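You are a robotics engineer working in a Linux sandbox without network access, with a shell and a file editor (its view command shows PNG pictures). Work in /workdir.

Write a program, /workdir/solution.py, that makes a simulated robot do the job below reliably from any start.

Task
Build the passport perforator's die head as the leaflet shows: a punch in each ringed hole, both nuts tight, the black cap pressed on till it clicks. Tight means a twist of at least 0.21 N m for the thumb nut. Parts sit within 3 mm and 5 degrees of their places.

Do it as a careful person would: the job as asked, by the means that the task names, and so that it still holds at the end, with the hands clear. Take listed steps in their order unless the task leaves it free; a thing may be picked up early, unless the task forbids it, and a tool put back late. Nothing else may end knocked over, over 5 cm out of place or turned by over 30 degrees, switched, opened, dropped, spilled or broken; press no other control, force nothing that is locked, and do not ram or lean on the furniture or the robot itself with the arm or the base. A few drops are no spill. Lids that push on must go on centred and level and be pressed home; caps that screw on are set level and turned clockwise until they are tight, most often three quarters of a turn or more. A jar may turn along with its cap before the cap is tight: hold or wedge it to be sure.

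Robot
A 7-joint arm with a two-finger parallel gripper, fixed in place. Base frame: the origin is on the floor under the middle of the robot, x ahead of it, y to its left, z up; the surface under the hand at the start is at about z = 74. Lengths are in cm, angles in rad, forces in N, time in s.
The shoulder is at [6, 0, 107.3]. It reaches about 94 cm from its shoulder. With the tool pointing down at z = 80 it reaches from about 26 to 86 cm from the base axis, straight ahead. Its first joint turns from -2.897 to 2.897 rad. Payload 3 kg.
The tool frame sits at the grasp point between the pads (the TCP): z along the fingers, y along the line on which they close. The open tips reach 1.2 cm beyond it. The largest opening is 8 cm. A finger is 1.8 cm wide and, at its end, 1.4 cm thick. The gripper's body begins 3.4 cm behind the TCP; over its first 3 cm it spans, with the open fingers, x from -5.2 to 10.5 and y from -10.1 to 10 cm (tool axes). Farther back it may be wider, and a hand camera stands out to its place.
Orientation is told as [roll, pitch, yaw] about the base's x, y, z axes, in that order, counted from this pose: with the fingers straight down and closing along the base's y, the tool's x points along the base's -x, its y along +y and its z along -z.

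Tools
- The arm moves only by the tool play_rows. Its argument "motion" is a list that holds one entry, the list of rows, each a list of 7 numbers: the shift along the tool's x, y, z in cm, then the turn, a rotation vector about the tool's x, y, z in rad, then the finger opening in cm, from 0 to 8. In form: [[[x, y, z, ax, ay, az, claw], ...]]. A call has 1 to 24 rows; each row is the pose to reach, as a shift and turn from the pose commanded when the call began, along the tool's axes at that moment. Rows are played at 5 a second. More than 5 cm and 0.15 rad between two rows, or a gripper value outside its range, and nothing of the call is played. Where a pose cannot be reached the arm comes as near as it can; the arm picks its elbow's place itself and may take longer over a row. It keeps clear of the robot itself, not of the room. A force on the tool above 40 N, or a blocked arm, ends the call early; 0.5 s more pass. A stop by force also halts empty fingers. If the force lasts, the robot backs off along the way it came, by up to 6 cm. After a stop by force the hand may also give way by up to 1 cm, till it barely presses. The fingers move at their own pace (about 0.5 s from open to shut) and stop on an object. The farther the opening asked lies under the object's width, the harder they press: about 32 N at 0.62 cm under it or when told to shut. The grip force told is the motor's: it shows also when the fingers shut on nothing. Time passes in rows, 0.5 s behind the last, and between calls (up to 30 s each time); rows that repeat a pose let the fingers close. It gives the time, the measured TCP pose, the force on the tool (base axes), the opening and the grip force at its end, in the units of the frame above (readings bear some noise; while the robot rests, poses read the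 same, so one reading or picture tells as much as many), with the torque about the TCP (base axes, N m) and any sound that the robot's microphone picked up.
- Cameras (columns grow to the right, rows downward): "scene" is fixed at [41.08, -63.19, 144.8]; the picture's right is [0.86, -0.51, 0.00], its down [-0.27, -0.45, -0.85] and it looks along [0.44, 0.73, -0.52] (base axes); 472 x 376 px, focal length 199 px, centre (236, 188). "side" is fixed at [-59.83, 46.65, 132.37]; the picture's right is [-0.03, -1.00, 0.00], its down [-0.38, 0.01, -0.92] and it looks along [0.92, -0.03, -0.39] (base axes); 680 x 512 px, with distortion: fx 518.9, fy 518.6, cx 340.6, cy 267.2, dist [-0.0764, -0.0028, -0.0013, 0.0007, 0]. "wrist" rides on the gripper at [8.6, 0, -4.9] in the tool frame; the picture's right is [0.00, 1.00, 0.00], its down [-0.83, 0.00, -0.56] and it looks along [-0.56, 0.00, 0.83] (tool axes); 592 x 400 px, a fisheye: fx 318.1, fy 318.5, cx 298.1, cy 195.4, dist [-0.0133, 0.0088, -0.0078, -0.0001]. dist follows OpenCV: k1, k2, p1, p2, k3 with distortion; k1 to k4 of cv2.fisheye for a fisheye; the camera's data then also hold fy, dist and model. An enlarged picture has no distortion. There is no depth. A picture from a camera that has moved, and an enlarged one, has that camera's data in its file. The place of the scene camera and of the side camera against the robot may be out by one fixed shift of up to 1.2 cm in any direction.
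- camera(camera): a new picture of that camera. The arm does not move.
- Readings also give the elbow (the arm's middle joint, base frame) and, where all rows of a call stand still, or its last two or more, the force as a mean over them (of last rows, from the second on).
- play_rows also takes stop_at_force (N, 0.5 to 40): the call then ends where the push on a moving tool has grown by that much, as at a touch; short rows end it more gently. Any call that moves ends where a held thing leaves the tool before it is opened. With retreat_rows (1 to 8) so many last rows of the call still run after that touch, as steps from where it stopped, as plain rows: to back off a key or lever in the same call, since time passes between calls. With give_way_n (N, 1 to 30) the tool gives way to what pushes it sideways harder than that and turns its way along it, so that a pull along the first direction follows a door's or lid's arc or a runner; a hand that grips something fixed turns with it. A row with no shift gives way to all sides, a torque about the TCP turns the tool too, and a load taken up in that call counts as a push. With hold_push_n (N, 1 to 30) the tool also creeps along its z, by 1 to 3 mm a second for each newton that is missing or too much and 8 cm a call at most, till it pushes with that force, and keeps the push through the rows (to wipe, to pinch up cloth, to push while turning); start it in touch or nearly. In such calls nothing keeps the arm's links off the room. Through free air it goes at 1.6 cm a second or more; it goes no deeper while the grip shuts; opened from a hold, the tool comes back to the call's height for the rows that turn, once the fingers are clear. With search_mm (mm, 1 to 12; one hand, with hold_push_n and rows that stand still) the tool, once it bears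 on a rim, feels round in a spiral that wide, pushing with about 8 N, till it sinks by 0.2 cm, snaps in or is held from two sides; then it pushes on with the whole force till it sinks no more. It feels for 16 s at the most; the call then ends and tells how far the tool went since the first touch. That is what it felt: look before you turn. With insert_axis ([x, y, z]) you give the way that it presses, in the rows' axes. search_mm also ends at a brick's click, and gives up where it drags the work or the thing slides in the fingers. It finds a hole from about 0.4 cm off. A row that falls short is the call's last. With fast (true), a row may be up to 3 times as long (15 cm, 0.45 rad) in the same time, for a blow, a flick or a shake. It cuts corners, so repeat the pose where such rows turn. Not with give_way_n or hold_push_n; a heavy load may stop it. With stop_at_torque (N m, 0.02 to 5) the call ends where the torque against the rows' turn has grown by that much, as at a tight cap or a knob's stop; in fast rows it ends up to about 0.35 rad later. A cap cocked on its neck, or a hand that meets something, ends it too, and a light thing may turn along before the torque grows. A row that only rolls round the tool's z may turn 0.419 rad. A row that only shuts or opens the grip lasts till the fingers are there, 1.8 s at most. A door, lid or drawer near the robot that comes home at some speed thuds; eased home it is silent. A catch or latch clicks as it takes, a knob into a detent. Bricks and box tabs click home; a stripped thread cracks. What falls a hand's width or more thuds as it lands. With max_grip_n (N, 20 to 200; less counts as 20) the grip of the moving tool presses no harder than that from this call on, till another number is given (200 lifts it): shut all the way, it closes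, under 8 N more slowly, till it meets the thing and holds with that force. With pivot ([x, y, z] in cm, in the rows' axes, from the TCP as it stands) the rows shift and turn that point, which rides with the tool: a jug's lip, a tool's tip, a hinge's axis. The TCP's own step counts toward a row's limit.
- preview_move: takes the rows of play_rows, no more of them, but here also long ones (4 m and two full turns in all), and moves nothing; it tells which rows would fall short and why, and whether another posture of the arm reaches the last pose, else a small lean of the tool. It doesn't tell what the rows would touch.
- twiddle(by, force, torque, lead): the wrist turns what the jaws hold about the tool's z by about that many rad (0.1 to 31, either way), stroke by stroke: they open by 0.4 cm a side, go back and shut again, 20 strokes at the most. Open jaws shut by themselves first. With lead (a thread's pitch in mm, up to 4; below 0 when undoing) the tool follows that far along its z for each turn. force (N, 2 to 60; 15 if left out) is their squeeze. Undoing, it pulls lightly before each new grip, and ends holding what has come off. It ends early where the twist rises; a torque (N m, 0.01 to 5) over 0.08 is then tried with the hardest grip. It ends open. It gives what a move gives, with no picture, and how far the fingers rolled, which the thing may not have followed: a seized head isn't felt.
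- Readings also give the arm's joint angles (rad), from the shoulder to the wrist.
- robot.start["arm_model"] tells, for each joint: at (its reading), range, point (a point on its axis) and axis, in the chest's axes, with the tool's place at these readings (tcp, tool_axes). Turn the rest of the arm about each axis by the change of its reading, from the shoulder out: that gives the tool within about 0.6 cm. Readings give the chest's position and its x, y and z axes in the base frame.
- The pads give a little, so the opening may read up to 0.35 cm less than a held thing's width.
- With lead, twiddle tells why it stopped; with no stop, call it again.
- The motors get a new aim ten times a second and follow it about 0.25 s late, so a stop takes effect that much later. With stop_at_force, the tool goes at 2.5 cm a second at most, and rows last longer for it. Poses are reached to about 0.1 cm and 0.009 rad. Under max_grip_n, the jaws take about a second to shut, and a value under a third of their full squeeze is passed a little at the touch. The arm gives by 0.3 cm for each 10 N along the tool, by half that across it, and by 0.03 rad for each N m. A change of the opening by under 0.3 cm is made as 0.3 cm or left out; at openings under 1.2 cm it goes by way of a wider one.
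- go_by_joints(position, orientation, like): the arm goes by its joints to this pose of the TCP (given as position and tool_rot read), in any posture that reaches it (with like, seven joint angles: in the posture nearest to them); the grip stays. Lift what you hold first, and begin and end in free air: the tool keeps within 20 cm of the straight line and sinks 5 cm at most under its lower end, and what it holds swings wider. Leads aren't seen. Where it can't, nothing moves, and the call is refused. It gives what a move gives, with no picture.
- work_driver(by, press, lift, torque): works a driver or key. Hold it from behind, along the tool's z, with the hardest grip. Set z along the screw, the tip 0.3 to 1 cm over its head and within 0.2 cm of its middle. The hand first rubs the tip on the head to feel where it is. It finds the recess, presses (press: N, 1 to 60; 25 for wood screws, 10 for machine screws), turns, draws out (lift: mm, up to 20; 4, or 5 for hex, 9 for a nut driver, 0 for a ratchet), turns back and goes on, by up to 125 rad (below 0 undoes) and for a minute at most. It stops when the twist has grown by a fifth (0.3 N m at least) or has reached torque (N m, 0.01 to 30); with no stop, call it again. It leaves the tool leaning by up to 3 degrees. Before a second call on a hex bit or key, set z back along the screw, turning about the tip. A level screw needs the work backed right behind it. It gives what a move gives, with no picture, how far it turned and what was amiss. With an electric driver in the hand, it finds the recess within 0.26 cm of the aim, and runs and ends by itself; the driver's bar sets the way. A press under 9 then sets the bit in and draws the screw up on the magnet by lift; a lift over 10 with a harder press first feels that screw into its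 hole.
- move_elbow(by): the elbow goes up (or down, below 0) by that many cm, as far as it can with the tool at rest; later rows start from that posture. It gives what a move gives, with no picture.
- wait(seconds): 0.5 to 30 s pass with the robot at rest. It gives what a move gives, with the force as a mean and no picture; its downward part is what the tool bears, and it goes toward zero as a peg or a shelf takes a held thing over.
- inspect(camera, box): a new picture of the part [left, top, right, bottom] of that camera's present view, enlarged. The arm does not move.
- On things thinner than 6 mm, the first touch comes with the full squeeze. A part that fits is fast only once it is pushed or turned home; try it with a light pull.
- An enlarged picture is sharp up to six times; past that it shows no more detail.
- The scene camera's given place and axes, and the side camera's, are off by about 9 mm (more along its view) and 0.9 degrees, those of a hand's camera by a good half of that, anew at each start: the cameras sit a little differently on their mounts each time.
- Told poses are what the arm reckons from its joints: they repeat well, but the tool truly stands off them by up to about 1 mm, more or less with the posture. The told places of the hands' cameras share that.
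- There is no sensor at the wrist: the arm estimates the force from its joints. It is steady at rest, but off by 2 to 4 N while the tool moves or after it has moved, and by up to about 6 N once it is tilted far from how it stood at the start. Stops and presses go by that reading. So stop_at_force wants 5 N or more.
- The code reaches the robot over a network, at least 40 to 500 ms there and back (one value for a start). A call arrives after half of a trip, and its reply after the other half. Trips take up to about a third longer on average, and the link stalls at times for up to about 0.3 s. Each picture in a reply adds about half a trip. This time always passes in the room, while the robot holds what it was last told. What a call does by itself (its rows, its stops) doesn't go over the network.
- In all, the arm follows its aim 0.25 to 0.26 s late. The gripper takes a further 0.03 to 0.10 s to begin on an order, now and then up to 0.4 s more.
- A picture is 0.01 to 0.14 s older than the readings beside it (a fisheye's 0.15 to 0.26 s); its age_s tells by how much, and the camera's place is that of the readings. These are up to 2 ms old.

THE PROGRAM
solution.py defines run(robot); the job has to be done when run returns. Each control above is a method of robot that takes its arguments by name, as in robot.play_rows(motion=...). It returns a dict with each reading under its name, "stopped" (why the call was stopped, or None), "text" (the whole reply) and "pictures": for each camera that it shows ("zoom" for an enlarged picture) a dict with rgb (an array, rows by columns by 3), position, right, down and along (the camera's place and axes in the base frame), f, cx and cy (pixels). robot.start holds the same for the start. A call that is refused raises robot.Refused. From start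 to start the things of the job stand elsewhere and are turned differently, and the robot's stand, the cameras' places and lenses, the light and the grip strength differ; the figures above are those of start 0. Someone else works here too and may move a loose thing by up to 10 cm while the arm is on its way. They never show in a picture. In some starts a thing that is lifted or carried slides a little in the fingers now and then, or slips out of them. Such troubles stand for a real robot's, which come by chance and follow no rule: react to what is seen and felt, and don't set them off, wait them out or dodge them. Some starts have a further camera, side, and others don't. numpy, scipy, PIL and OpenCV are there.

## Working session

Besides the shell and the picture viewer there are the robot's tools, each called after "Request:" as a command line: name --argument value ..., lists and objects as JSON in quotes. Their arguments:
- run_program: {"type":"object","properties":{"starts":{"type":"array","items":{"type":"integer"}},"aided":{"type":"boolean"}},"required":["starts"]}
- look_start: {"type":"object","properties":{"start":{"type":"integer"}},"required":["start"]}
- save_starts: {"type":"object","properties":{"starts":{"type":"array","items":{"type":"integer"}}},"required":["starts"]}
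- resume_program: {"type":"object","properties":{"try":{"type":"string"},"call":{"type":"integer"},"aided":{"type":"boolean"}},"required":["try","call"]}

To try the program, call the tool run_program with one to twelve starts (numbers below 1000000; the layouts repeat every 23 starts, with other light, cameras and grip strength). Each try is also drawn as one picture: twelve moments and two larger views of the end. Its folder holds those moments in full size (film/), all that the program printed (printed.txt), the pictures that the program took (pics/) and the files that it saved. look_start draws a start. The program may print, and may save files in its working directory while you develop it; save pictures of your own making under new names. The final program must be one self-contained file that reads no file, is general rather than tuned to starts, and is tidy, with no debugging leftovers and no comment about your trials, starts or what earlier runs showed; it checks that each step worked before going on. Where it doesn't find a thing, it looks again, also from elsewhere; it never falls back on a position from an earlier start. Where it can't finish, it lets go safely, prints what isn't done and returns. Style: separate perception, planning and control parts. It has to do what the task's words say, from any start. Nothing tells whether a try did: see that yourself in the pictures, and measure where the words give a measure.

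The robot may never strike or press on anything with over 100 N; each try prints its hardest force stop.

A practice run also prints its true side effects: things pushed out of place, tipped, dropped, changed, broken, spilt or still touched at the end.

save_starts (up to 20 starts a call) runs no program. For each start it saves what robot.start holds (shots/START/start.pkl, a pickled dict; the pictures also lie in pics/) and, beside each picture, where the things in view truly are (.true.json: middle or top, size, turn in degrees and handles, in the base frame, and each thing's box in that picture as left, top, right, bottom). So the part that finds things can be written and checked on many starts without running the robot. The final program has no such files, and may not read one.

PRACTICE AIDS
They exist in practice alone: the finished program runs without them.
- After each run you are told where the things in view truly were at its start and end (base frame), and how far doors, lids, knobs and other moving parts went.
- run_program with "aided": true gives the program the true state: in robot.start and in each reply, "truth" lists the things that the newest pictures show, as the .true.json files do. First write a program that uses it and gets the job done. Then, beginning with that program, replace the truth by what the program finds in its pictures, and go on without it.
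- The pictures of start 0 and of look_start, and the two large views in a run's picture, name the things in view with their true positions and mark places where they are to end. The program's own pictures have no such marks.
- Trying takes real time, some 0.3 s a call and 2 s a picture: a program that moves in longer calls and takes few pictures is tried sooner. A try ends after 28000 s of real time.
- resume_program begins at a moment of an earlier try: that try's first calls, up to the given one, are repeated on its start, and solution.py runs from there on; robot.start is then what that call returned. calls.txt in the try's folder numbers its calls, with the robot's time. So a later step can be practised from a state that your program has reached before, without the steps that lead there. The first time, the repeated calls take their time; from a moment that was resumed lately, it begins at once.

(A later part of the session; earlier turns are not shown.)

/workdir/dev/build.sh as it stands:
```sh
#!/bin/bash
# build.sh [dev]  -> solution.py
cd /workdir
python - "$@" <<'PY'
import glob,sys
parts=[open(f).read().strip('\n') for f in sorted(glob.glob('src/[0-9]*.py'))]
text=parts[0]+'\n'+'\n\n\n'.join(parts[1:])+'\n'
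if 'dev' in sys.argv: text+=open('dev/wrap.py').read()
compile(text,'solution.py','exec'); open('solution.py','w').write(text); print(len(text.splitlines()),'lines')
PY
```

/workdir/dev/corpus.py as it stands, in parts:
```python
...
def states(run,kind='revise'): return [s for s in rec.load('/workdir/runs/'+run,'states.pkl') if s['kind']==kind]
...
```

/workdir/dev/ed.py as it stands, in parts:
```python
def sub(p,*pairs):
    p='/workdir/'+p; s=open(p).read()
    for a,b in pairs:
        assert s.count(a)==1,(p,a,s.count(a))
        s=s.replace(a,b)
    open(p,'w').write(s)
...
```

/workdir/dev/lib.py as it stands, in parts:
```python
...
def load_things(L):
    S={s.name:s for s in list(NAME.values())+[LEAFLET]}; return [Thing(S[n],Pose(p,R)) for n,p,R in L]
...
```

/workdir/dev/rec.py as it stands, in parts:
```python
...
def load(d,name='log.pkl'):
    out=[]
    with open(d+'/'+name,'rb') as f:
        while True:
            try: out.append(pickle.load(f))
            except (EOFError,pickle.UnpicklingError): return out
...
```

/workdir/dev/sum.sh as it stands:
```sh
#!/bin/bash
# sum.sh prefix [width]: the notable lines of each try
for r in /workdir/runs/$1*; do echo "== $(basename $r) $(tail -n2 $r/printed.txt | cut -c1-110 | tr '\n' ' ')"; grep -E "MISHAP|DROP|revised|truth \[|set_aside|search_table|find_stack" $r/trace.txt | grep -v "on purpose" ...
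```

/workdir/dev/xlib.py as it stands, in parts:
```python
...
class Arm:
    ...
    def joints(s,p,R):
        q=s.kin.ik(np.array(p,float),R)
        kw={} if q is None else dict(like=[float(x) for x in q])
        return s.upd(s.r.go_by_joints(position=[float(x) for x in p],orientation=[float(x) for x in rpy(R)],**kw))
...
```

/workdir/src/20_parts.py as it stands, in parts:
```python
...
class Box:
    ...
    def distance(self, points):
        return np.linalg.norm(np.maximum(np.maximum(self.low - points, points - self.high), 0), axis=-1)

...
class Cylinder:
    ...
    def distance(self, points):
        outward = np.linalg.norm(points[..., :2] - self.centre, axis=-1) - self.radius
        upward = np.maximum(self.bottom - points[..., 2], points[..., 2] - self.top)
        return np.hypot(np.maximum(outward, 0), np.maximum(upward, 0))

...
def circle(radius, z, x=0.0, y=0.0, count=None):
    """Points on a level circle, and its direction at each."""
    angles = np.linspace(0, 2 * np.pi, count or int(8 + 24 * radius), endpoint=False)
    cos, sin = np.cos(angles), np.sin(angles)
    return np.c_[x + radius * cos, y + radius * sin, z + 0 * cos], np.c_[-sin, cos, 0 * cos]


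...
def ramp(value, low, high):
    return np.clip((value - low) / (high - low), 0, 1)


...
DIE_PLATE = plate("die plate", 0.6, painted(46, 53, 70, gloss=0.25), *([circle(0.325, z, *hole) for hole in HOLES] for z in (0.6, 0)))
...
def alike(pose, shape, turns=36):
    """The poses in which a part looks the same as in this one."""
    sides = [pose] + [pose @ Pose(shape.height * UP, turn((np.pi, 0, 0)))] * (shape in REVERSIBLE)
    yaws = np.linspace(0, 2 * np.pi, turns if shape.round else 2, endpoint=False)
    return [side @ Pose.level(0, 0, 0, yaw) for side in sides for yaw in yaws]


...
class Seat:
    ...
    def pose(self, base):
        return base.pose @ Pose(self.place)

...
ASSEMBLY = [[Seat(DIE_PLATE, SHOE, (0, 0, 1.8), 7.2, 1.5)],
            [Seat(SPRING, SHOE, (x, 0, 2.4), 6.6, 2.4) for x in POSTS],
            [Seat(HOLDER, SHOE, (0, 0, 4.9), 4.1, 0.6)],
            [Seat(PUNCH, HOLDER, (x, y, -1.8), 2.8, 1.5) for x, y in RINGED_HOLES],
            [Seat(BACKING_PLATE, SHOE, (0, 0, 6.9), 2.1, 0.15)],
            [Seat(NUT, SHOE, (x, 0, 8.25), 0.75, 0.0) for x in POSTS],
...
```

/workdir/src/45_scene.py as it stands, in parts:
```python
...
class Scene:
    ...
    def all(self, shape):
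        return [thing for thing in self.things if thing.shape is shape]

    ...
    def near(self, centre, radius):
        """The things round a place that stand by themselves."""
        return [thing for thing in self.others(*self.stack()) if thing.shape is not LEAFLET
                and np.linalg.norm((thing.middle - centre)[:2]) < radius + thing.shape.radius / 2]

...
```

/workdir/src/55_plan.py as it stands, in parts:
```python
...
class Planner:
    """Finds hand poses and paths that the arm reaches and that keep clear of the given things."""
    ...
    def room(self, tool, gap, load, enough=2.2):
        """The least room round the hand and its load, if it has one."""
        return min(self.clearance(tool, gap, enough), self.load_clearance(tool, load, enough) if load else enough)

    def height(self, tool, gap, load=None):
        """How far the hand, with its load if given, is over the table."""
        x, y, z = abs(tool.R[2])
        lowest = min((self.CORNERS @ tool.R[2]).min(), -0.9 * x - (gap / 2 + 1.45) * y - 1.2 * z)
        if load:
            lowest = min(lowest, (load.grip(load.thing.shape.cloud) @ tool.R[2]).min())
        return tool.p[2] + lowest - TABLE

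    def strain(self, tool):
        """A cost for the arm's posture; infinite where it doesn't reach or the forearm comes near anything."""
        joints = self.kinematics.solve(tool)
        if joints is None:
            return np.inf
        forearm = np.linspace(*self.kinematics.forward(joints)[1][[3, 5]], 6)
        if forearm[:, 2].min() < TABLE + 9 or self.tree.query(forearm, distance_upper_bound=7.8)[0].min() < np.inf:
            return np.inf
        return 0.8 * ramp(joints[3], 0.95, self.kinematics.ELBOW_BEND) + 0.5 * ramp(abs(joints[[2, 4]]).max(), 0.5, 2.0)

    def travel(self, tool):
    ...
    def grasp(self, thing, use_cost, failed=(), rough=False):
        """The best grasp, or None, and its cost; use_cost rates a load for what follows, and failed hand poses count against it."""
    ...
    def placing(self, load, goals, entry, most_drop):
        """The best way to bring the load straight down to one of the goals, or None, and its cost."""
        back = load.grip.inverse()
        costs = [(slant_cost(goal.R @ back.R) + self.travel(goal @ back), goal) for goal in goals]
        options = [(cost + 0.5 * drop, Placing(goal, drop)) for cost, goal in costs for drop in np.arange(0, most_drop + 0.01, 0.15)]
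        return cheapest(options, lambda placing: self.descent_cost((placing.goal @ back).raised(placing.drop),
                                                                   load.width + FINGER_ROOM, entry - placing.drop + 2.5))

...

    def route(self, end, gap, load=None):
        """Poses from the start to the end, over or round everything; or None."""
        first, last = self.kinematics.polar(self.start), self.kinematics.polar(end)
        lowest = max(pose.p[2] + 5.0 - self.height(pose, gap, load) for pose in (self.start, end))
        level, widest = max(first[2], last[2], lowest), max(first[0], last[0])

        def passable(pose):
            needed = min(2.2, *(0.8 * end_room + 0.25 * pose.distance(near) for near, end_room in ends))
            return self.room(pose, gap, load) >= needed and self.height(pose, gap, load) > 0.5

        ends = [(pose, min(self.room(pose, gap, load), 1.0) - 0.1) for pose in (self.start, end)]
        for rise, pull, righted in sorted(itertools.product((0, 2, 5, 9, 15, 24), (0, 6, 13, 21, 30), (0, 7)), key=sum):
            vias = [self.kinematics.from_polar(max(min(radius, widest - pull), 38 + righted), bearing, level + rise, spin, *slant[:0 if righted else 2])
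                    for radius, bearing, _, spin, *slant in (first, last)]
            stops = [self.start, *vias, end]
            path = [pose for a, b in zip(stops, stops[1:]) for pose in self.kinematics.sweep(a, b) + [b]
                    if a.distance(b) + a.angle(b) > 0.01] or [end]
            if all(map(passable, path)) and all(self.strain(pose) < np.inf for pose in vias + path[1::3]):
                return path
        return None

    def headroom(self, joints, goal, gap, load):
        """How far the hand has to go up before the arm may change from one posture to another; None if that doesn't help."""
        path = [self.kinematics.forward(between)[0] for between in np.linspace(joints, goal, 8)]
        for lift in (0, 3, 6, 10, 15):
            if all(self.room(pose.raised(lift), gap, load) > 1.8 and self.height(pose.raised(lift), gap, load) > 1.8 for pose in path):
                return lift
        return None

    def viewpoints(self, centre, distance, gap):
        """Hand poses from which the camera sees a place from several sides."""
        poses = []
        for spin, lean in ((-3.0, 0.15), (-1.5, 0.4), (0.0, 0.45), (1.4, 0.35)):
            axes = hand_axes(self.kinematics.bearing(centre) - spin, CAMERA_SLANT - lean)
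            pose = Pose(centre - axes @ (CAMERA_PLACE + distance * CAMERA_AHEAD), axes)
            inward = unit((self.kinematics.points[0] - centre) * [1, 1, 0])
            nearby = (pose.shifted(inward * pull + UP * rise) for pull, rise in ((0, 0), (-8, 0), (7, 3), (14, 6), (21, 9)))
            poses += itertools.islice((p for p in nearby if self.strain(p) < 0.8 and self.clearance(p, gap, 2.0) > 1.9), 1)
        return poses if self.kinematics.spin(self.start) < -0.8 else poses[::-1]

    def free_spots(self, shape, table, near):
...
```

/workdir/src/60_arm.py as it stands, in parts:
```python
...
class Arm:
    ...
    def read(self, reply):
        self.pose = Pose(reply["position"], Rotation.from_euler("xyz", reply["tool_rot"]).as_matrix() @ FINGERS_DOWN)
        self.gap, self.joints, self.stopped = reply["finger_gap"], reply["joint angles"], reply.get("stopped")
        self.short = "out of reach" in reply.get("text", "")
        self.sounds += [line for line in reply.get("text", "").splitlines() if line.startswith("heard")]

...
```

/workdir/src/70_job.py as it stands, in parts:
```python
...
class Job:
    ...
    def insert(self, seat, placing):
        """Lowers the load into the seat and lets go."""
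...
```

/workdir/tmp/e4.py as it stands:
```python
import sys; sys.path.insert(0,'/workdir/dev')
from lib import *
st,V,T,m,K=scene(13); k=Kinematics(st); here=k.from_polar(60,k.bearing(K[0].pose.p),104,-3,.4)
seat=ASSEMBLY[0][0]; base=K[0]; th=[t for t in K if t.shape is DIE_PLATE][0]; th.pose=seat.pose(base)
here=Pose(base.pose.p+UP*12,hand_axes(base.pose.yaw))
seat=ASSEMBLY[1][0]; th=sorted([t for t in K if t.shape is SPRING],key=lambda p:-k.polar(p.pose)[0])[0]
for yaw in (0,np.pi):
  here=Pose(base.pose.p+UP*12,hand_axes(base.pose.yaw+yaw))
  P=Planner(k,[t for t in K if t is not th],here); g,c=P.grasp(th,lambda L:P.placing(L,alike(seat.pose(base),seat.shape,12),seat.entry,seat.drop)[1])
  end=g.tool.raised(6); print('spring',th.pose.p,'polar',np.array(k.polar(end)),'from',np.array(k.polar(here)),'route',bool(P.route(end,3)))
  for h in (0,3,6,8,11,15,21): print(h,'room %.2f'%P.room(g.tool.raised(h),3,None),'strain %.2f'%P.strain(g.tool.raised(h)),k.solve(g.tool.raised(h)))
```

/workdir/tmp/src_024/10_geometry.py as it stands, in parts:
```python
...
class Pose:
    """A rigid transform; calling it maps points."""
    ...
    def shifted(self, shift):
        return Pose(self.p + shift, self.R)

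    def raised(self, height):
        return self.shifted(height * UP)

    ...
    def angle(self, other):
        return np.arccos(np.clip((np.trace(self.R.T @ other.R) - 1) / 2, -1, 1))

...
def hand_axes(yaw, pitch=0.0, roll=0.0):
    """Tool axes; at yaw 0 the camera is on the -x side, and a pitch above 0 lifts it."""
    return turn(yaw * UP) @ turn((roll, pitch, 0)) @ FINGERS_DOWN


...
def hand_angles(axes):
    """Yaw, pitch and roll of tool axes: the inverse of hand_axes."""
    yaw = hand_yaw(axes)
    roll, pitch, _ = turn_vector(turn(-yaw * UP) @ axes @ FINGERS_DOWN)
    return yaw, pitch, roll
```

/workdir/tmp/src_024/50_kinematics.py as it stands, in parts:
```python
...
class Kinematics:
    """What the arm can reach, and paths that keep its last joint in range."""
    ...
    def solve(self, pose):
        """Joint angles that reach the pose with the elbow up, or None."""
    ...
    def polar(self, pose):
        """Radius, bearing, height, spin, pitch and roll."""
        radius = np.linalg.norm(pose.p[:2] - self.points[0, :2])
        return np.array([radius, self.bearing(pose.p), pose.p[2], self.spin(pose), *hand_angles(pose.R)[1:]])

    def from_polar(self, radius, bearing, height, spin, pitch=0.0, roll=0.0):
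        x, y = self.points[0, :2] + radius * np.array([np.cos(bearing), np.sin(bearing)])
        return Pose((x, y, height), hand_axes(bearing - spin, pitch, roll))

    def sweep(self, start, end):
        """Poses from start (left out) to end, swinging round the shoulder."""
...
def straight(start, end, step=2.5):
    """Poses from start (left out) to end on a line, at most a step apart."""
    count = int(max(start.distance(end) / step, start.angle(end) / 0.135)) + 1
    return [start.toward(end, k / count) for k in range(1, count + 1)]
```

```bash
cd /workdir; export OMP_NUM_THREADS=1 OPENBLAS_NUM_THREADS=1; cat > tmp/e5.py <<'E'
import sys; sys.path.insert(0,'/workdir/dev')
from corpus import *
run='026_start12'; S=[s for s in states(run,'recover') if s['n']==26][0]
k=Kinematics(rec.load('runs/024_start12')[0][2]); K=load_things(S['things']); start=Pose(*S['aim']); end=Pose((25.82,50.15,81.44),hand_axes(2.08,.15,0))
P=Planner(k,K,start); print(np.array(k.polar(start)),np.array(k.polar(end)),P.room(start,8,None),P.room(end,8,None),P.strain(start),P.strain(end), bool(P.route(end,8)))
for h in (0,.5,2,5,9,15,24): print(h,'%.2f %.2f'%(P.room(start.raised(h),8,None),P.strain(start.raised(h))),'%.2f %.2f'%(P.room(end.raised(h),8,None),P.strain(end.raised(h))))
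th=[t for t in K if t.shape is DIE_PLATE][0]; P2=Planner(k,[t for t in K if t is not th],start); seat=ASSEMBLY[0][0]
g,c=P2.grasp(th,lambda L:P2.placing(L,alike(seat.pose(K[0]),seat.shape,12),seat.entry,seat.drop)[1]); end=g.tool.raised(6); print(end.p,hand_angles(end.R),bool(P.route(end,8)))
E
python tmp/e5.py
```

```text
[51.327  1.186 93.723 -2.996  0.448  0.001] [53.914  1.194 81.44  -0.886  0.15  -0.   ] 2.2 2.2 0.0 0.0 True
0 2.20 0.00 2.20 0.00
0.5 2.20 0.00 2.20 0.00
2 2.20 0.00 2.20 0.00
5 2.20 0.00 2.20 0.00
9 2.20 0.00 2.20 0.00
15 2.20 0.00 2.20 0.00
24 2.20 0.00 2.20 0.00
[25.351 51.073 81.338] (np.float64(-1.061171111489224), np.float64(0.0005332143253146938), np.float64(-0.00423730152697547)) False
```

```bash
cd /workdir; export OMP_NUM_THREADS=1 OPENBLAS_NUM_THREADS=1; cat >> tmp/e5.py <<'E'
print(k.low,k.high,k.mid_spin,k.polar(end))
for h in (0,.5,2,5,9,15,24): print(h,'%.2f %.2f'%(P.room(end.raised(h),8,None),P.strain(end.raised(h))),k.solve(end.raised(h)))
path=k.sweep(start,k.from_polar(*k.polar(end)[:2],93.7,*k.polar(end)[3:]))
for p in path[::4]+path[-3:]: print(k.polar(p),'%.2f %.2f'%(P.room(p,8,None),P.strain(p)),k.solve(p))
E
python tmp/e5.py | tail -n +10
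```

```text
[-2.742 -1.608 -2.742  0.62  -2.742 -0.456 -3.528] [2.742 1.608 2.742 2.917 2.742 3.004 1.957] -0.7854000000000001 [54.606  1.209 81.338  2.27   0.001 -0.004]
0 2.20 0.05 [ 1.907  0.566 -0.662  2.189  0.643  0.588  1.829]
0.5 2.20 0.06 [ 1.922  0.558 -0.678  2.192  0.639  0.598  1.832]
2 2.20 0.08 [ 1.964  0.533 -0.728  2.198  0.622  0.626  1.843]
5 2.20 0.09 [ 1.99   0.456 -0.768  2.211  0.526  0.663  1.907]
9 2.20 inf None
15 2.20 inf None
24 2.20 inf None
[51.403  1.186 93.723 -2.874  0.437  0.001] 2.20 0.05 [ 1.127  0.031 -0.01   2.568 -0.648  0.141 -2.317]
[51.708  1.188 93.721 -2.384  0.396  0.   ] 2.20 0.07 [ 1.205  0.045 -0.011  2.47  -0.701  0.426 -1.761]
[52.013  1.19  93.719 -1.894  0.354 -0.   ] 2.20 0.02 [ 1.262  0.094 -0.009  2.354 -0.562  0.678 -1.391]
[52.318  1.193 93.716 -1.404  0.312 -0.001] 2.20 0.00 [ 1.276  0.155 -0.008  2.236 -0.4    0.868 -1.05 ]
[52.623  1.195 93.714 -0.914  0.271 -0.001] 2.20 0.00 [ 1.256  0.203 -0.005  2.146 -0.246  0.985 -0.701]
[52.928  1.197 93.712 -0.424  0.229 -0.002] 2.20 0.00 [ 1.225  0.226 -0.002  2.105 -0.105  1.024 -0.334]
[53.233  1.199 93.71   0.065  0.188 -0.002] 2.20 0.00 [1.196 0.222 0.    2.113 0.011 0.994 0.056]
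[53.538  1.201 93.708  0.555  0.146 -0.003] 2.20 0.00 [1.18  0.201 0.002 2.153 0.091 0.916 0.477]
[53.843  1.203 93.705  1.045  0.104 -0.003] 2.20 0.00 [1.18  0.179 0.003 2.199 0.119 0.823 0.941]
[54.148  1.205 93.703  1.535  0.063 -0.004] 2.20 0.00 [1.19  0.167 0.003 2.229 0.091 0.754 1.455]
[54.453  1.207 93.701  2.025  0.021 -0.004] 2.20 0.00 [ 1.418  0.174 -0.217  2.227  0.088  0.74   1.957]
[54.453  1.207 93.701  2.025  0.021 -0.004] 2.20 0.00 [ 1.418  0.174 -0.217  2.227  0.088  0.74   1.957]
[54.53   1.208 93.701  2.147  0.011 -0.004] 2.20 0.09 [ 1.981  0.245 -0.784  2.216  0.267  0.766  1.957]
[54.606  1.209 93.7    2.27   0.001 -0.004] 2.20 inf None
```

```bash
cd /workdir; export OMP_NUM_THREADS=1 OPENBLAS_NUM_THREADS=1; python - <<'E'
import sys; sys.path.insert(0,'dev')
from ed import *
s=open('src/55_plan.py').read()
a=s.index('    def route(self, end, gap, load=None):'); b=s.index('    def headroom(')
new='''    def route(self, end, gap, load=None):
        """Poses from the start to the end, clear of everything; or None."""
        direct = self.arch(self.start, end, gap, load)
        if direct:
            return direct
        first, last = (self.sidestep(pose, gap, load) for pose in (self.start, end))
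        middle = self.arch(first, last, gap, load)
        return middle and straight(self.start, first) + middle + straight(last, end)

    def sidestep(self, pose, gap, load):
        """A pose to which the hand can go straight from this one, and that has the most room over it."""
        needed = min(self.room(pose, gap, load), 1.0) - 0.1

        def cost(near):
            if self.strain(near) == np.inf or any(self.room(step, gap, load) < needed for step in straight(pose, near, 1.0)):
                return np.inf
            return 0.05 * pose.distance(near) - min(self.room(near.raised(lift), gap, load) for lift in range(0, 19, 3))

        return min([pose, *(pose.shifted(shift) for reach in (3, 6, 10) for shift in circle(reach, 0, count=10)[0])], key=cost)

    def arch(self, start, end, gap, load):
        """Poses from one to another that go up, over or round everything, and down; or None."""
        kinematics = self.kinematics
        first, last = kinematics.polar(start), kinematics.polar(end)
        lowest = max(pose.p[2] + 5.0 - self.height(pose, gap, load) for pose in (start, end))
        level, widest = max(first[2], last[2], lowest), max(first[0], last[0])
        ends = [(pose, min(self.room(pose, gap, load), 1.0) - 0.1) for pose in (start, end)]

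        def passable(pose):
            needed = min(2.2, *(0.8 * end_room + 0.25 * pose.distance(near) for near, end_room in ends))
            return self.room(pose, gap, load) >= needed and self.height(pose, gap, load) > 0.5

        def via(polar, rise, pull, righted):
            radius, bearing, _, spin, *slant = polar
            turned = [np.clip(spin, kinematics.low[6], kinematics.high[6])] if righted else [spin, *slant]
            return kinematics.from_polar(max(min(radius, widest - pull), 38 + righted), bearing, level + rise, *turned)

        for detour in sorted(itertools.product((0, 2, 5, 9, 15, 24), (0, 6, 13, 21, 30), (0, 7)), key=sum):
            vias = [via(first, *detour), via(last, *detour)]
            legs = [(a, b) for a, b in zip([start, *vias], [*vias, end]) if a.distance(b) + a.angle(b) > 0.01]
            path = [pose for a, b in legs for pose in kinematics.sweep(a, b) + [b]] or [end]
            if all(map(passable, path)) and all(self.strain(pose) < np.inf for pose in vias + path[1::3]):
                return path
        return None

'''
open('src/55_plan.py','w').write(s[:a]+new+s[b:])
sub('src/55_plan.py',("""        return 0.8 * ramp(joints[3], 0.95, self.kinematics.ELBOW_BEND) + 0.5 * ramp(abs(joints[[2, 4]]).max(), 0.5, 2.0)
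""","""        stretch = ramp(joints[3], 0.95, self.kinematics.ELBOW_BEND)
        return 0.8 * stretch + 0.5 * ramp(abs(joints[2]), 0.2, 0.9) + 0.5 * ramp(abs(joints[4]), 0.5, 2.0)
"""))
E
python tmp/e5.py | sed -n 9p; python tmp/e4.py | grep route; cat >> tmp/e5.py <<'E'
end=Pose((25.351,51.073,81.338),hand_axes(-1.061)); t=time.time(); print('old end',bool(P.route(end,8)),time.time()-t)
E
python tmp/e5.py | tail -1; (python tmp/p1.py $(seq 0 11) > tmp/o1.txt 2>&1 & python tmp/p1.py $(seq 12 22) > tmp/o2.txt 2>&1; wait); cat tmp/o1.txt tmp/o2.txt | grep -E "NO|Error|c[6-9]\." | cut -c1-200
```

```text
[25.351 51.073 81.338] (np.float64(-1.061171111489224), np.float64(0.0005332143253146938), np.float64(-0.00423730152697547)) True
spring [62.856 39.751 74.   ] polar [69.437  0.608 82.48   1.131  0.262 -0.   ] from [59.244  1.089 86.    -1.348  0.     0.   ] route True
spring [62.856 39.751 74.   ] polar [69.437  0.608 82.48   1.131  0.262 -0.   ] from [59.244  1.089 86.     1.794  0.     0.   ] route True
old end True 0.0625615119934082
6 | 38s | die plate c6.1 tilt0.27 sq0.22 p-0.00 d1.50 9s | spring c3.6 tilt0.00 sq0.00 p0.39 d1.50 14s | backing plate c4.0 tilt0.18 sq0.05 p0.45 d0.00 6s
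8 | 26s | die plate:NOGRASP | punch c6.8 tilt0.00 sq0.00 p-0.65 d0.90 4s | backing plate c1.2 tilt0.14 sq0.00 p-0.00 d0.00 0s
9 | 27s | die plate:NOGRASP
11 | 16s | backing plate c1.3 tilt0.11 sq0.00 p0.00 d0.00 1s | cap c8.4 tilt0.00 sq0.00 p0.65 d0.00 2s
21 | 21s | die plate c7.2 tilt0.29 sq0.19 p-0.00 d1.50 4s
```

```bash
cd /workdir; echo '{}' > dev/cfg.json; dev/build.sh dev; rm -rf tmp/src_030; cp -r src tmp/src_030
```

```text
2284 lines
```

Request:
run_program --starts '[30,31,32,33,34,35,36,37,38,39]' --aided false

```text
start 30: the program ran to its end; ended at 836 s after 408 calls; force stops 0; side effects: none; picture: runs/030_start30/film.png
truly, at the start (base frame, cm): die shoe middle [47.9, 28.8, 78.5], turned 65.0 degrees; die plate middle [24.4, 46.7, 75.6], turned 107.0 degrees; punch holder middle [31.8, 56.8, 75.9], turned -72.0 degrees; backing plate middle [40.5, 54.5, 76.2], turned -72.0 degrees; die punch middle [53.0, 46.5, 75.9], turned 36.0 degrees; die punch middle [75.6, -2.0, 75.9], turned 98.0 degrees; die punch middle [57.8, 51.0, 75.9], turned -77.0 degrees; die punch middle [50.4, 18.0, 75.9], turned 77.0 degrees; die punch middle [60.2, 34.4, 75.9], turned 153.0 degrees; die punch middle [64.4, 35.3, 75.9], turned 177.0 degrees; urethane spring middle [64.0, 3.8, 75.2], turned -155.0 degrees; urethane spring middle [57.4, 21.2, 75.2], turned -114.0 degrees; thumb nut middle [56.8, 10.7, 74.7], turned 12.0 degrees; thumb nut middle [83.0, 0.8, 74.7], turned 100.0 degrees; strike cap middle [62.0, 14.1, 74.9], turned -113.0 degrees; die plate rest middle [31.8, 56.8, 74.7], turned -72.0 degrees
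truly, at the end (base frame, cm): die shoe middle [47.8, 28.8, 78.5], turned 65.0 degrees; die plate middle [47.9, 28.9, 76.1], turned 64.0 degrees; punch holder middle [47.9, 28.9, 79.4], turned -115.0 degrees; backing plate middle [47.9, 28.8, 81.7], turned -115.0 degrees; die punch middle [44.5, 25.9, 79.0], turned 125.0 degrees; urethane spring middle [44.9, 22.5, 77.6], turned -128.0 degrees; urethane spring middle [50.8, 35.2, 77.6], turned -97.0 degrees; thumb nut middle [50.8, 35.1, 82.2], turned 43.0 degrees; thumb nut middle [44.9, 22.5, 82.2], turned -24.0 degrees; strike cap middle [47.9, 28.8, 82.4], turned -88.0 degrees; punch block middle [74.2, 24.7, 75.2], turned -45.0 degrees; leaflet middle [72.7, 56.2, 87.3], turned -44.0 degrees; die plate rest middle [31.8, 56.8, 74.7], turned -72.0 degrees
The die head is built.
calls 408 sim 836 real 1306 cpu 115 drops 0 MB 202

start 31: the program ran to its end; ended at 796 s after 418 calls; force stops 0; side effects: none; picture: runs/030_start31/film.png
truly, at the start (base frame, cm): die shoe middle [43.3, 38.9, 78.5], turned 132.0 degrees; die plate middle [19.6, 45.2, 75.2], turned 87.0 degrees; punch holder middle [28.6, 59.3, 75.9], turned -56.0 degrees; backing plate middle [31.6, 71.3, 76.1], turned -42.0 degrees; die punch middle [88.8, 26.2, 75.9], turned 168.0 degrees; die punch middle [57.4, 36.2, 75.9], turned -27.0 degrees; die punch middle [58.8, 26.2, 75.9], turned 43.0 degrees; die punch middle [57.0, 41.2, 75.9], turned 91.0 degrees; die punch middle [68.8, 3.5, 75.9], turned 148.0 degrees; die punch middle [45.9, 26.1, 75.9], turned 159.0 degrees; die punch middle [45.1, 16.9, 75.9], turned 86.0 degrees; die punch middle [59.8, 29.7, 75.9], turned -52.0 degrees; urethane spring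 middle [50.7, 49.6, 75.2], turned 43.0 degrees; urethane spring middle [55.6, 8.9, 75.2], turned -158.0 degrees; thumb nut middle [33.6, 33.7, 74.7], turned -38.0 degrees; thumb nut middle [51.6, 25.6, 74.7], turned -173.0 degrees
truly, at the end (base frame, cm): die shoe middle [43.3, 39.0, 78.5], turned 132.0 degrees; die plate middle [43.3, 39.0, 76.1], turned 132.0 degrees; punch holder middle [43.4, 38.9, 79.4], turned -48.0 degrees; backing plate middle [43.3, 39.0, 81.7], turned -48.0 degrees; die punch middle [47.5, 37.0, 79.0], turned -64.0 degrees; die punch middle [44.8, 37.3, 79.0], turned -172.0 degrees; die punch middle [42.0, 40.5, 79.0], turned 44.0 degrees; die punch middle [44.8, 34.6, 79.0], turned -106.0 degrees; die punch middle [44.7, 40.1, 79.0], turned 78.0 degrees; die punch middle [41.9, 43.3, 79.0], turned -98.0 degrees; die punch middle [39.3, 40.8, 79.0], turned 125.0 degrees; die punch middle [42.0, 37.8, 79.0], turned -32.0 degrees; urethane spring middle [47.9, 33.8, 77.6], turned 18.0 degrees; urethane spring middle [38.7, 44.2, 77.6], turned -119.0 degrees; thumb nut middle [38.7, 44.2, 82.2], turned -34.0 degrees; thumb nut middle [48.0, 33.7, 82.2], turned 49.0 degrees
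The die head is built.
calls 418 sim 796 real 1344 cpu 124 drops 0 MB 209

start 32: the program ran to its end; ended at 1067 s after 447 calls; force stops 0; side effects: none; picture: runs/030_start32/film.png
truly, at the start (base frame, cm): die shoe middle [52.6, 59.0, 78.5], turned -45.0 degrees; die plate middle [29.7, 81.7, 75.3], turned 126.0 degrees; punch holder middle [41.4, 54.1, 74.5], turned 129.0 degrees; backing plate middle [19.9, 63.3, 74.8], turned 135.0 degrees; die punch middle [34.4, 45.3, 75.9], turned 167.0 degrees; die punch middle [44.9, 33.4, 75.9], turned -180.0 degrees; die punch middle [62.9, 49.8, 75.9], turned -179.0 degrees; die punch middle [48.1, 35.5, 75.9], turned -176.0 degrees; die punch middle [77.7, 24.8, 75.9], turned 121.0 degrees; die punch middle [56.2, 24.8, 75.9], turned 125.0 degrees; die punch middle [52.7, 31.6, 75.9], turned 38.0 degrees; urethane spring middle [73.8, 49.0, 75.2], turned -163.0 degrees; urethane spring middle [56.6, 35.8, 75.2], turned 6.0 degrees; thumb nut middle [60.7, 42.6, 74.7], turned -155.0 degrees; thumb nut middle [82.5, 26.0, 74.7], turned 153.0 degrees; strike cap middle [53.2, 42.6, 74.9], turned -136.0 degrees
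truly, at the end (base frame, cm): die shoe middle [52.6, 59.0, 78.5], turned -45.0 degrees; die plate middle [52.6, 59.0, 76.1], turned 135.0 degrees; punch holder middle [52.6, 58.9, 79.4], turned 135.0 degrees; backing plate middle [52.5, 59.0, 81.7], turned 135.0 degrees; urethane spring middle [57.5, 54.0, 77.6], turned -156.0 degrees; urethane spring middle [47.6, 63.9, 77.6], turned 21.0 degrees; thumb nut middle [47.6, 63.9, 82.2], turned 151.0 degrees; thumb nut middle [57.5, 54.0, 82.2], turned 172.0 degrees; strike cap middle [52.5, 59.0, 82.6], turned -121.0 degrees; leaflet middle [74.3, 67.8, 87.3], turned -44.0 degrees; die plate rest middle [33.6, 71.8, 74.7], turned -45.0 degrees; punch block middle [74.2, 38.9, 75.2], turned -45.0 degrees
The die head is built.
calls 447 sim 1066 real 1603 cpu 146 drops 0 MB 206

start 33: the program ran to its end; ended at 809 s after 421 calls; force stops 0; side effects: none; picture: runs/030_start33/film.png
truly, at the start (base frame, cm): die shoe middle [47.9, 22.1, 78.5], turned -144.0 degrees; die plate middle [18.9, 50.1, 74.5], turned 150.0 degrees; punch holder middle [40.3, 39.6, 74.5], turned 165.0 degrees; backing plate middle [42.9, 71.5, 75.1], turned 80.0 degrees; die punch middle [67.5, 9.6, 75.9], turned -97.0 degrees; die punch middle [62.8, 21.2, 75.9], turned -141.0 degrees; die punch middle [57.1, 14.2, 75.9], turned 2.0 degrees; die punch middle [57.7, 31.5, 75.9], turned 173.0 degrees; die punch middle [82.2, 33.8, 75.9], turned -28.0 degrees; die punch middle [73.7, 4.2, 75.9], turned -71.0 degrees; die punch middle [61.2, 34.4, 75.9], turned 39.0 degrees; die punch middle [77.4, 13.1, 75.9], turned -115.0 degrees; urethane spring middle [73.5, -3.1, 75.2], turned -100.0 degrees; urethane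 spring middle [49.1, 46.6, 75.2], turned -53.0 degrees; thumb nut middle [66.2, 17.4, 74.7], turned -108.0 degrees; thumb nut middle [63.4, 11.9, 74.7], turned 121.0 degrees
truly, at the end (base frame, cm): die shoe middle [47.8, 22.1, 78.5], turned -144.0 degrees; die plate middle [47.9, 22.1, 76.1], turned -144.0 degrees; punch holder middle [47.8, 22.1, 79.4], turned -145.0 degrees; backing plate middle [47.8, 22.1, 81.7], turned 36.0 degrees; die punch middle [48.8, 20.6, 79.0], turned 110.0 degrees; die punch middle [46.1, 20.9, 79.0], turned -149.0 degrees; die punch middle [45.4, 18.1, 79.0], turned 38.0 degrees; die punch middle [43.3, 21.1, 79.0], turned 172.0 degrees; die punch middle [50.2, 26.0, 79.0], turned -154.0 degrees; die punch middle [49.4, 23.3, 79.0], turned -71.0 degrees; die punch middle [46.7, 23.5, 79.0], turned 38.0 degrees; die punch middle [52.3, 23.1, 79.0], turned -48.0 degrees; urethane spring middle [42.2, 18.0, 77.6], turned -77.0 degrees; urethane spring middle [53.5, 26.2, 77.6], turned -75.0 degrees; thumb nut middle [42.1, 18.0, 82.2], turned 159.0 degrees; thumb nut middle [53.5, 26.2, 82.3], turned -152.0 degrees
The die head is built.
calls 421 sim 809 real 1274 cpu 119 drops 0 MB 205

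start 34: the program ran to its end; ended at 943 s after 463 calls; force stops 0; side effects: none; picture: runs/030_start34/film.png
truly, at the start (base frame, cm): die shoe middle [41.8, 54.9, 78.5], turned -29.0 degrees; die plate middle [20.2, 66.2, 75.7], turned -52.0 degrees; punch holder middle [32.7, 47.2, 74.5], turned 131.0 degrees; backing plate middle [32.0, 72.3, 75.9], turned -104.0 degrees; die punch middle [58.7, 59.6, 75.9], turned 70.0 degrees; die punch middle [49.6, 64.6, 75.9], turned 108.0 degrees; die punch middle [57.6, 39.1, 75.9], turned -14.0 degrees; die punch middle [68.1, 16.5, 75.9], turned 16.0 degrees; die punch middle [54.9, 50.4, 75.9], turned 137.0 degrees; die punch middle [49.2, 35.4, 75.9], turned -141.0 degrees; die punch middle [52.6, 24.7, 75.9], turned -44.0 degrees; die punch middle [55.0, 33.2, 75.9], turned 116.0 degrees; urethane spring middle [71.6, 23.9, 75.2], turned -14.0 degrees; urethane spring middle [77.8, 21.8, 75.2], turned -137.0 degrees; thumb nut middle [53.8, 45.0, 74.7], turned -174.0 degrees; thumb nut middle [46.9, 28.4, 74.7], turned -122.0 degrees
truly, at the end (base frame, cm): die shoe middle [41.8, 54.8, 78.5], turned -30.0 degrees; die plate middle [41.8, 54.8, 76.1], turned -30.0 degrees; punch holder middle [41.7, 54.8, 79.4], turned 150.0 degrees; backing plate middle [41.9, 54.8, 81.9], turned -30.0 degrees; die punch middle [46.2, 54.3, 79.0], turned 169.0 degrees; die punch middle [44.4, 51.1, 79.0], turned 141.0 degrees; die punch middle [41.4, 56.2, 80.5], turned -24.0 degrees; die punch middle [40.8, 53.3, 79.0], turned 53.0 degrees; die punch middle [43.5, 53.8, 79.0], turned 51.0 degrees; die punch middle [38.9, 58.4, 79.0], turned -63.0 degrees; die punch middle [37.2, 55.3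, 79.0], turned -141.0 degrees; die punch middle [39.9, 55.9, 79.0], turned 104.0 degrees; urethane spring middle [35.7, 58.3, 77.6], turned 166.0 degrees; urethane spring middle [47.9, 51.4, 77.6], turned -113.0 degrees; thumb nut middle [47.9, 51.3, 82.2], turned -96.0 degrees; thumb nut middle [35.7, 58.3, 82.6], turned -52.0 degrees
The die head is built.
calls 463 sim 943 real 1488 cpu 115 drops 0 MB 217

start 35: the program ran to its end; ended at 1039 s after 446 calls; force stops 0; side effects: none; picture: runs/030_start35/film.png
truly, at the start (base frame, cm): die shoe middle [39.7, 45.7, 78.5], turned -61.0 degrees; die plate middle [1.6, 59.6, 75.3], turned -177.0 degrees; punch holder middle [10.1, 69.4, 75.9], turned -55.0 degrees; backing plate middle [15.3, 84.2, 75.6], turned -156.0 degrees; die punch middle [25.7, 26.5, 75.9], turned -68.0 degrees; die punch middle [70.4, 37.0, 75.9], turned 76.0 degrees; die punch middle [74.4, 29.5, 75.9], turned 140.0 degrees; die punch middle [18.3, 34.9, 75.9], turned 84.0 degrees; die punch middle [30.0, 37.7, 75.9], turned 152.0 degrees; die punch middle [37.2, 31.1, 75.9], turned -73.0 degrees; die punch middle [22.3, 24.9, 75.9], turned 144.0 degrees; die punch middle [29.4, 28.3, 75.9], turned 106.0 degrees; urethane spring middle [31.9, 22.7, 75.2], turned 9.0 degrees; urethane spring middle [42.8, 30.6, 75.2], turned 161.0 degrees; thumb nut middle [62.1, 33.8, 74.7], turned -60.0 degrees; thumb nut middle [47.0, 14.7, 74.7], turned 75.0 degrees
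truly, at the end (base frame, cm): die shoe middle [39.7, 45.7, 78.5], turned -62.0 degrees; die plate middle [39.7, 45.8, 76.1], turned 118.0 degrees; punch holder middle [39.7, 45.8, 79.4], turned -62.0 degrees; backing plate middle [39.7, 45.7, 81.9], turned -62.0 degrees; die punch middle [39.3, 50.3, 79.0], turned 110.0 degrees; die punch middle [38.1, 45.0, 79.0], turned 25.0 degrees; die punch middle [39.7, 43.7, 80.4], turned 138.0 degrees; die punch middle [41.2, 46.6, 79.0], turned 38.0 degrees; die punch middle [36.1, 48.6, 79.0], turned 110.0 degrees; die punch middle [38.7, 47.6, 79.0], turned -47.0 degrees; urethane spring middle [36.4, 51.9, 77.6], turned 50.0 degrees; urethane spring middle [43.0, 39.6, 77.6], turned 166.0 degrees; thumb nut middle [43.0, 39.6, 82.3], turned 102.0 degrees; thumb nut middle [36.3, 51.9, 82.6], turned 174.0 degrees; strike cap middle [39.8, 45.7, 82.6], turned -173.0 degrees; leaflet middle [49.6, 63.0, 87.3], turned -49.0 degrees
The die head is built.
calls 446 sim 1039 real 1673 cpu 153 drops 0 MB 206

start 36: the program ran to its end; ended at 1047 s after 433 calls; force stops 1, the hardest at 40 N; side effects: none; picture: runs/030_start36/film.png
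truly, at the start (base frame, cm): die shoe middle [33.4, 52.5, 78.5], turned 140.0 degrees; die plate middle [-0.6, 60.8, 75.3], turned 27.0 degrees; punch holder middle [13.7, 45.5, 74.5], turned 38.0 degrees; backing plate middle [11.9, 82.9, 76.2], turned 125.0 degrees; die punch middle [17.4, 40.4, 75.9], turned 142.0 degrees; die punch middle [24.6, 46.0, 75.9], turned 114.0 degrees; die punch middle [21.5, 35.0, 75.9], turned -69.0 degrees; die punch middle [66.2, 26.8, 75.9], turned 115.0 degrees; die punch middle [39.5, 41.2, 75.9], turned -65.0 degrees; die punch middle [58.4, 20.6, 75.9], turned -92.0 degrees; die punch middle [45.9, 17.2, 75.9], turned -160.0 degrees; die punch middle [41.0, 11.3, 75.9], turned 166.0 degrees; urethane spring middle [36.3, 38.4, 75.2], turned -157.0 degrees; urethane spring middle [62.8, 39.7, 75.2], turned -72.0 degrees; thumb nut middle [56.6, 16.4, 74.7], turned 61.0 degrees; thumb nut middle [53.4, 10.9, 74.7], turned -169.0 degrees
truly, at the end (base frame, cm): die shoe middle [33.3, 52.5, 78.5], turned 140.0 degrees; die plate middle [33.3, 52.5, 76.1], turned -40.0 degrees; punch holder middle [33.3, 52.6, 79.4], turned -40.0 degrees; backing plate middle [33.3, 52.5, 81.7], turned -40.0 degrees; die punch middle [34.9, 51.2, 79.0], turned 102.0 degrees; die punch middle [32.2, 51.1, 79.0], turned -146.0 degrees; die punch middle [35.3, 48.5, 79.0], turned -86.0 degrees; die punch middle [29.0, 53.9, 79.0], turned 167.0 degrees; die punch middle [31.7, 53.9, 79.0], turned -156.0 degrees; die punch middle [31.3, 56.7, 79.0], turned 37.0 degrees; die punch middle [34.5, 53.9, 79.0], turned 162.0 degrees; die punch middle [37.7, 51.2, 79.0], turned -145.0 degrees; urethane spring middle [28.0, 57.0, 77.6], turned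 -140.0 degrees; urethane spring middle [38.7, 48.0, 77.6], turned -52.0 degrees; thumb nut middle [38.7, 48.0, 82.2], turned -8.0 degrees; thumb nut middle [28.0, 57.0, 82.2], turned -71.0 degrees
The die head is built.
calls 433 sim 1047 real 1478 cpu 147 drops 0 MB 204

start 37: the program ran to its end; ended at 903 s after 432 calls; force stops 0; side effects: none; picture: runs/030_start37/film.png
truly, at the start (base frame, cm): die shoe middle [66.0, 9.8, 78.5], turned -88.0 degrees; die plate middle [59.8, 30.8, 75.4], turned -123.0 degrees; punch holder middle [51.4, 7.2, 74.5], turned -5.0 degrees; backing plate middle [84.0, 37.4, 75.1], turned 30.0 degrees; die punch middle [79.4, -22.8, 75.9], turned -28.0 degrees; die punch middle [85.6, -20.3, 75.9], turned -108.0 degrees; die punch middle [60.6, -45.7, 75.9], turned 32.0 degrees; die punch middle [50.7, -23.3, 75.9], turned 137.0 degrees; die punch middle [77.9, -42.8, 75.9], turned -68.0 degrees; die punch middle [54.8, -13.1, 75.9], turned 106.0 degrees; die punch middle [58.6, -13.4, 75.9], turned -101.0 degrees; die punch middle [72.8, -39.2, 75.9], turned 79.0 degrees; urethane spring middle [58.2, -8.0, 75.2], turned -74.0 degrees; urethane spring middle [49.6, -0.4, 75.2], turned -52.0 degrees; thumb nut middle [50.3, -9.9, 74.7], turned -70.0 degrees; thumb nut middle [76.0, 1.2, 74.7], turned 152.0 degrees
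truly, at the end (base frame, cm): die shoe middle [66.0, 9.7, 78.5], turned -88.0 degrees; die plate middle [66.0, 9.7, 76.1], turned 92.0 degrees; punch holder middle [66.1, 9.7, 79.4], turned -88.0 degrees; backing plate middle [66.0, 9.7, 81.7], turned -88.0 degrees; die punch middle [67.9, 9.7, 79.0], turned -62.0 degrees; die punch middle [64.4, 5.5, 79.0], turned 9.0 degrees; die punch middle [64.3, 9.6, 79.0], turned 177.0 degrees; die punch middle [64.1, 13.8, 79.0], turned 176.0 degrees; die punch middle [68.0, 5.6, 79.0], turned -43.0 degrees; die punch middle [67.8, 13.9, 79.0], turned -176.0 degrees; die punch middle [66.0, 11.8, 79.0], turned 22.0 degrees; die punch middle [66.1, 7.6, 79.0], turned -157.0 degrees; urethane spring middle [66.3, 2.8, 77.6], turned -68.0 degrees; urethane spring middle [65.9, 16.7, 77.6], turned -39.0 degrees; thumb nut middle [65.8, 16.7, 82.2], turned -19.0 degrees; thumb nut middle [66.3, 2.7, 82.2], turned 78.0 degrees
The die head is built.
calls 432 sim 903 real 1350 cpu 138 drops 0 MB 199

start 38: the program ran to its end; ended at 1233 s after 660 calls; force stops 0; side effects: none; picture: runs/030_start38/film.png
truly, at the start (base frame, cm): die shoe middle [47.4, 35.0, 78.5], turned -54.0 degrees; die plate middle [19.9, 42.0, 74.3], turned 111.0 degrees; punch holder middle [39.1, 24.8, 74.5], turned 144.0 degrees; backing plate middle [35.9, 67.6, 76.1], turned -167.0 degrees; die punch middle [72.0, 5.7, 75.9], turned 37.0 degrees; die punch middle [64.7, 1.8, 75.9], turned 112.0 degrees; die punch middle [57.6, 22.5, 75.9], turned 62.0 degrees; die punch middle [68.0, 9.6, 75.9], turned -99.0 degrees; die punch middle [52.2, 17.8, 75.9], turned 78.0 degrees; die punch middle [56.1, 38.1, 75.9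], turned -79.0 degrees; die punch middle [64.4, 23.1, 75.9], turned -114.0 degrees; die punch middle [80.8, 3.5, 75.9], turned 90.0 degrees; urethane spring middle [57.5, 15.2, 75.2], turned 9.0 degrees; urethane spring middle [51.6, 8.5, 75.2], turned 87.0 degrees; thumb nut middle [80.9, -11.3, 74.7], turned 66.0 degrees; thumb nut middle [45.0, 13.4, 74.7], turned 33.0 degrees
truly, at the end (base frame, cm): die shoe middle [47.4, 35.0, 78.5], turned -54.0 degrees; die plate middle [47.5, 35.0, 76.1], turned 126.0 degrees; punch holder middle [47.5, 35.0, 79.4], turned 126.0 degrees; backing plate middle [35.9, 67.6, 76.1], turned -167.0 degrees; die punch middle [46.3, 36.7, 79.0], turned 10.0 degrees; die punch middle [46.5, 39.4, 79.0], turned 99.0 degrees; urethane spring middle [43.3, 40.6, 77.6], turned 122.0 degrees; thumb nut middle [80.9, -11.3, 74.7], turned 66.0 degrees; thumb nut middle [45.0, 13.4, 74.7], turned 33.0 degrees; strike cap middle [62.6, 12.8, 74.9], turned -2.0 degrees
Stopped, as no loose punch is in sight. Not done: seat a punch (1x), seat a backing plate (1x), seat a thumb nut (2x), run down a thumb nut (2x), tighten a thumb nut (2x), seat a cap (1x), press the cap home (1x)
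calls 660 sim 1233 real 1482 cpu 286 drops 0 MB 242

start 39: the program ran to its end; ended at 811 s after 408 calls; force stops 0; side effects: none; picture: runs/030_start39/film.png
truly, at the start (base frame, cm): die shoe middle [38.3, 42.4, 78.5], turned -32.0 degrees; die plate middle [16.6, 47.0, 74.3], turned 128.0 degrees; punch holder middle [32.6, 25.8, 74.5], turned 123.0 degrees; backing plate middle [28.6, 77.1, 76.0], turned 10.0 degrees; die punch middle [29.0, 55.1, 75.9], turned -177.0 degrees; die punch middle [74.8, 37.2, 75.9], turned -158.0 degrees; die punch middle [55.9, 38.1, 75.9], turned 158.0 degrees; die punch middle [52.9, 9.3, 75.9], turned -58.0 degrees; die punch middle [48.3, 32.1, 75.9], turned 62.0 degrees; die punch middle [75.7, 15.3, 75.9], turned 133.0 degrees; die punch middle [56.9, 13.0, 75.9], turned 149.0 degrees; die punch middle [61.1, 15.1, 75.9], turned -63.0 degrees; urethane spring middle [26.9, 38.1, 75.2], turned 175.0 degrees; urethane spring middle [40.2, 17.5, 75.2], turned -51.0 degrees; thumb nut middle [49.9, 24.7, 74.7], turned 169.0 degrees; thumb nut middle [50.1, 17.9, 74.7], turned 133.0 degrees
truly, at the end (base frame, cm): die shoe middle [38.3, 42.5, 78.5], turned -32.0 degrees; die plate middle [38.3, 42.6, 76.1], turned 148.0 degrees; punch holder middle [38.2, 42.6, 79.4], turned 148.0 degrees; backing plate middle [38.3, 42.6, 81.7], turned -32.0 degrees; die punch middle [39.2, 44.1, 79.0], turned 36.0 degrees; die punch middle [42.8, 41.8, 79.0], turned -112.0 degrees; die punch middle [40.0, 41.5, 79.0], turned 36.0 degrees; die punch middle [33.8, 43.2, 79.0], turned -5.0 degrees; die punch middle [36.5, 43.7, 79.0], turned -74.0 degrees; die punch middle [40.8, 38.8, 79.0], turned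 96.0 degrees; die punch middle [35.7, 46.2, 79.0], turned -129.0 degrees; die punch middle [37.3, 41.0, 79.0], turned -132.0 degrees; urethane spring middle [44.2, 38.8, 77.6], turned 169.0 degrees; urethane spring middle [32.3, 46.3, 77.6], turned -4.0 degrees; thumb nut middle [44.2, 38.8, 82.2], turned 167.0 degrees; thumb nut middle [32.3, 46.2, 82.2], turned 164.0 degrees
The die head is built.
calls 408 sim 811 real 1290 cpu 109 drops 0 MB 208
```

```bash
cd /workdir; dev/sum.sh 030 150 | cut -c1-150 | grep -v "truth \[\]" | head -60; for s in 34 35; do echo == $s; grep -A3 "confirm punch" runs/030_start$s/trace.txt | grep -E "fit punch" | sed -e 's/  */ /g' | cut -c1-100; done
```

```text
== 030_start30 The die head is built. calls 408 sim 836 real 1306 cpu 115 drops 0 MB 202 
== 030_start31 The die head is built. calls 418 sim 796 real 1344 cpu 124 drops 0 MB 209 
== 030_start32 The die head is built. calls 447 sim 1066 real 1603 cpu 146 drops 0 MB 206 
44 MISHAP the die plate slipped out of the fingers
55 new die plate@[29.78 81.81 74.95]T0.11 err
63 > set_aside .
143 MISHAP the punch holder doesn't go home
== 030_start33 The die head is built. calls 421 sim 809 real 1274 cpu 119 drops 0 MB 205 
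== 030_start34 The die head is built. calls 463 sim 943 real 1488 cpu 115 drops 0 MB 217 
85 MISHAP the spring slipped out of the fingers
97 new spring@[40.87 54.97 77.34]T1.57 err
424 MISHAP the fingers didn't shut on the cap
436 revised: gone cap@[77.64 48.96 74.] | new cap@[72.19 44.56 74.] err
== 030_start35 The die head is built. calls 446 sim 1039 real 1673 cpu 153 drops 0 MB 206 
113 MISHAP the punch slipped out of the fingers
124 new punch@[68.45 35.26 74.3]T1.45 err
429 MISHAP the cap isn't in its seat
439 new
== 030_start36 The die head is built. calls 433 sim 1047 real 1478 cpu 147 drops 0 MB 204 
98 MISHAP the fingers didn't get down round the punch holder
107 revised: gone punch holder@[13.67 45.4 73.98] | new punch holder@[15.99 50.33 73.98] err
== 030_start37 The die head is built. calls 432 sim 903 real 1350 cpu 138 drops 0 MB 199 
399 MISHAP things have moved round the cap
408 revised: gone cap@[74.3 -6.51 74.] | new cap@[78.63 -1.1 74.] err
== 030_start38 Stopped, as no loose punch is in sight. Not done: seat a punch (1x), seat a backing plate (1x), seat a thumb n calls 660 sim 1233 real 
129 MISHAP the punch doesn't go home
200 MISHAP the punch slipped out of the fingers
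211 new | missing ['punch']
220 new | missing ['punch']
220 > search_table
257 new | missing ['punch']
309 MISHAP no loose punch is in sight
320 new | missing ['punch']
320 > search_table
358 new | missing ['punch']
358 MISHAP no loose punch is in sight
370 new | missing ['punch']
370 > search_table
408 new | missing ['punch']
408 MISHAP no loose punch is in sight
420 new | missing ['punch']
420 > search_table
458 new | missing ['punch']
458 MISHAP no loose punch is in sight
470 new | missing ['punch']
470 > search_table
508 new | missing ['punch']
508 MISHAP no loose punch is in sight
520 new | missing ['punch']
520 > search_table
558 new | missing ['punch']
558 MISHAP no loose punch is in sight
570 new | missing ['punch']
570 > search_table
608 new | missing ['punch']
608 MISHAP no loose punch is in sight
620 new | missing ['punch']
620 > search_table
658 new | missing ['punch']
658 MISHAP no loose punch is in sight
== 34
 137 283.4 fit punch holder 0.91 d [-0. 0. -0.] [-0. 0. 0.] err 
 155 310.0 fit punch 0.49 d [-0.02 0.01 -0.05] [-0. -0. -0.] err 
 173 333.7 fit punch 0.41 d [-0.01 0. -0.04] [0. 0. 0.] err 
 193 364.1 fit punch 0.45 d [ 0.01 -0.01 -0. ] [-0. 0. -0.] err 
 211 390.7 fit punch 0.46 d [ 0.01 0.01 -0.02] [-0. 0. 0.] err 
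 227 417.4 fit punch 0.43 d [-0. 0.01 0.02] [-0. -0. -0.] err 
 248 448.7 fit punch 0.44 d [ 0. 0.01 -0.01] [-0. 0. 0.] err 
 264 472.0 fit punch 0.47 d [-0.01 -0.01 0.04] [ 0. -0. 0.] err 
 281 499.3 fit punch 0.52 d [-0. -0.02 -0.09] [0. 0. 0.] err 
== 35
 106 218.4 fit punch holder 0.88 d [0. 0. 0.] [-0. 0. 0.] err 
 141 288.1 fit punch 0.41 d [-0.01 0.01 -0.03] [-0. -0. -0.] err 
 162 324.4 fit punch 0.70 d [-0.01 -0.01 -0.04] [ 0. -0. 0.] err 
 178 354.5 fit punch 0.52 d [ 0.02 0.01 -0.05] [-0. 0. 0.] err 
 196 380.9 fit punch 0.52 d [-0. -0. -0.1] [ 0. -0. 0.] err 
 214 407.9 fit punch 0.51 d [ 0.01 0.01 -0.03] [ 0. 0. -0.] err 
 230 432.5 fit punch 0.54 d [ 0.02 0.01 -0.07] [-0. 0. -0.] err 
 246 462.0 fit punch 0.51 d [-0. 0.01 -0.07] [-0. -0. 0.] err 
 262 503.8 fit punch 0.57 d [-0. -0.01 -0.08] [ 0. -0. 0.] err 
```

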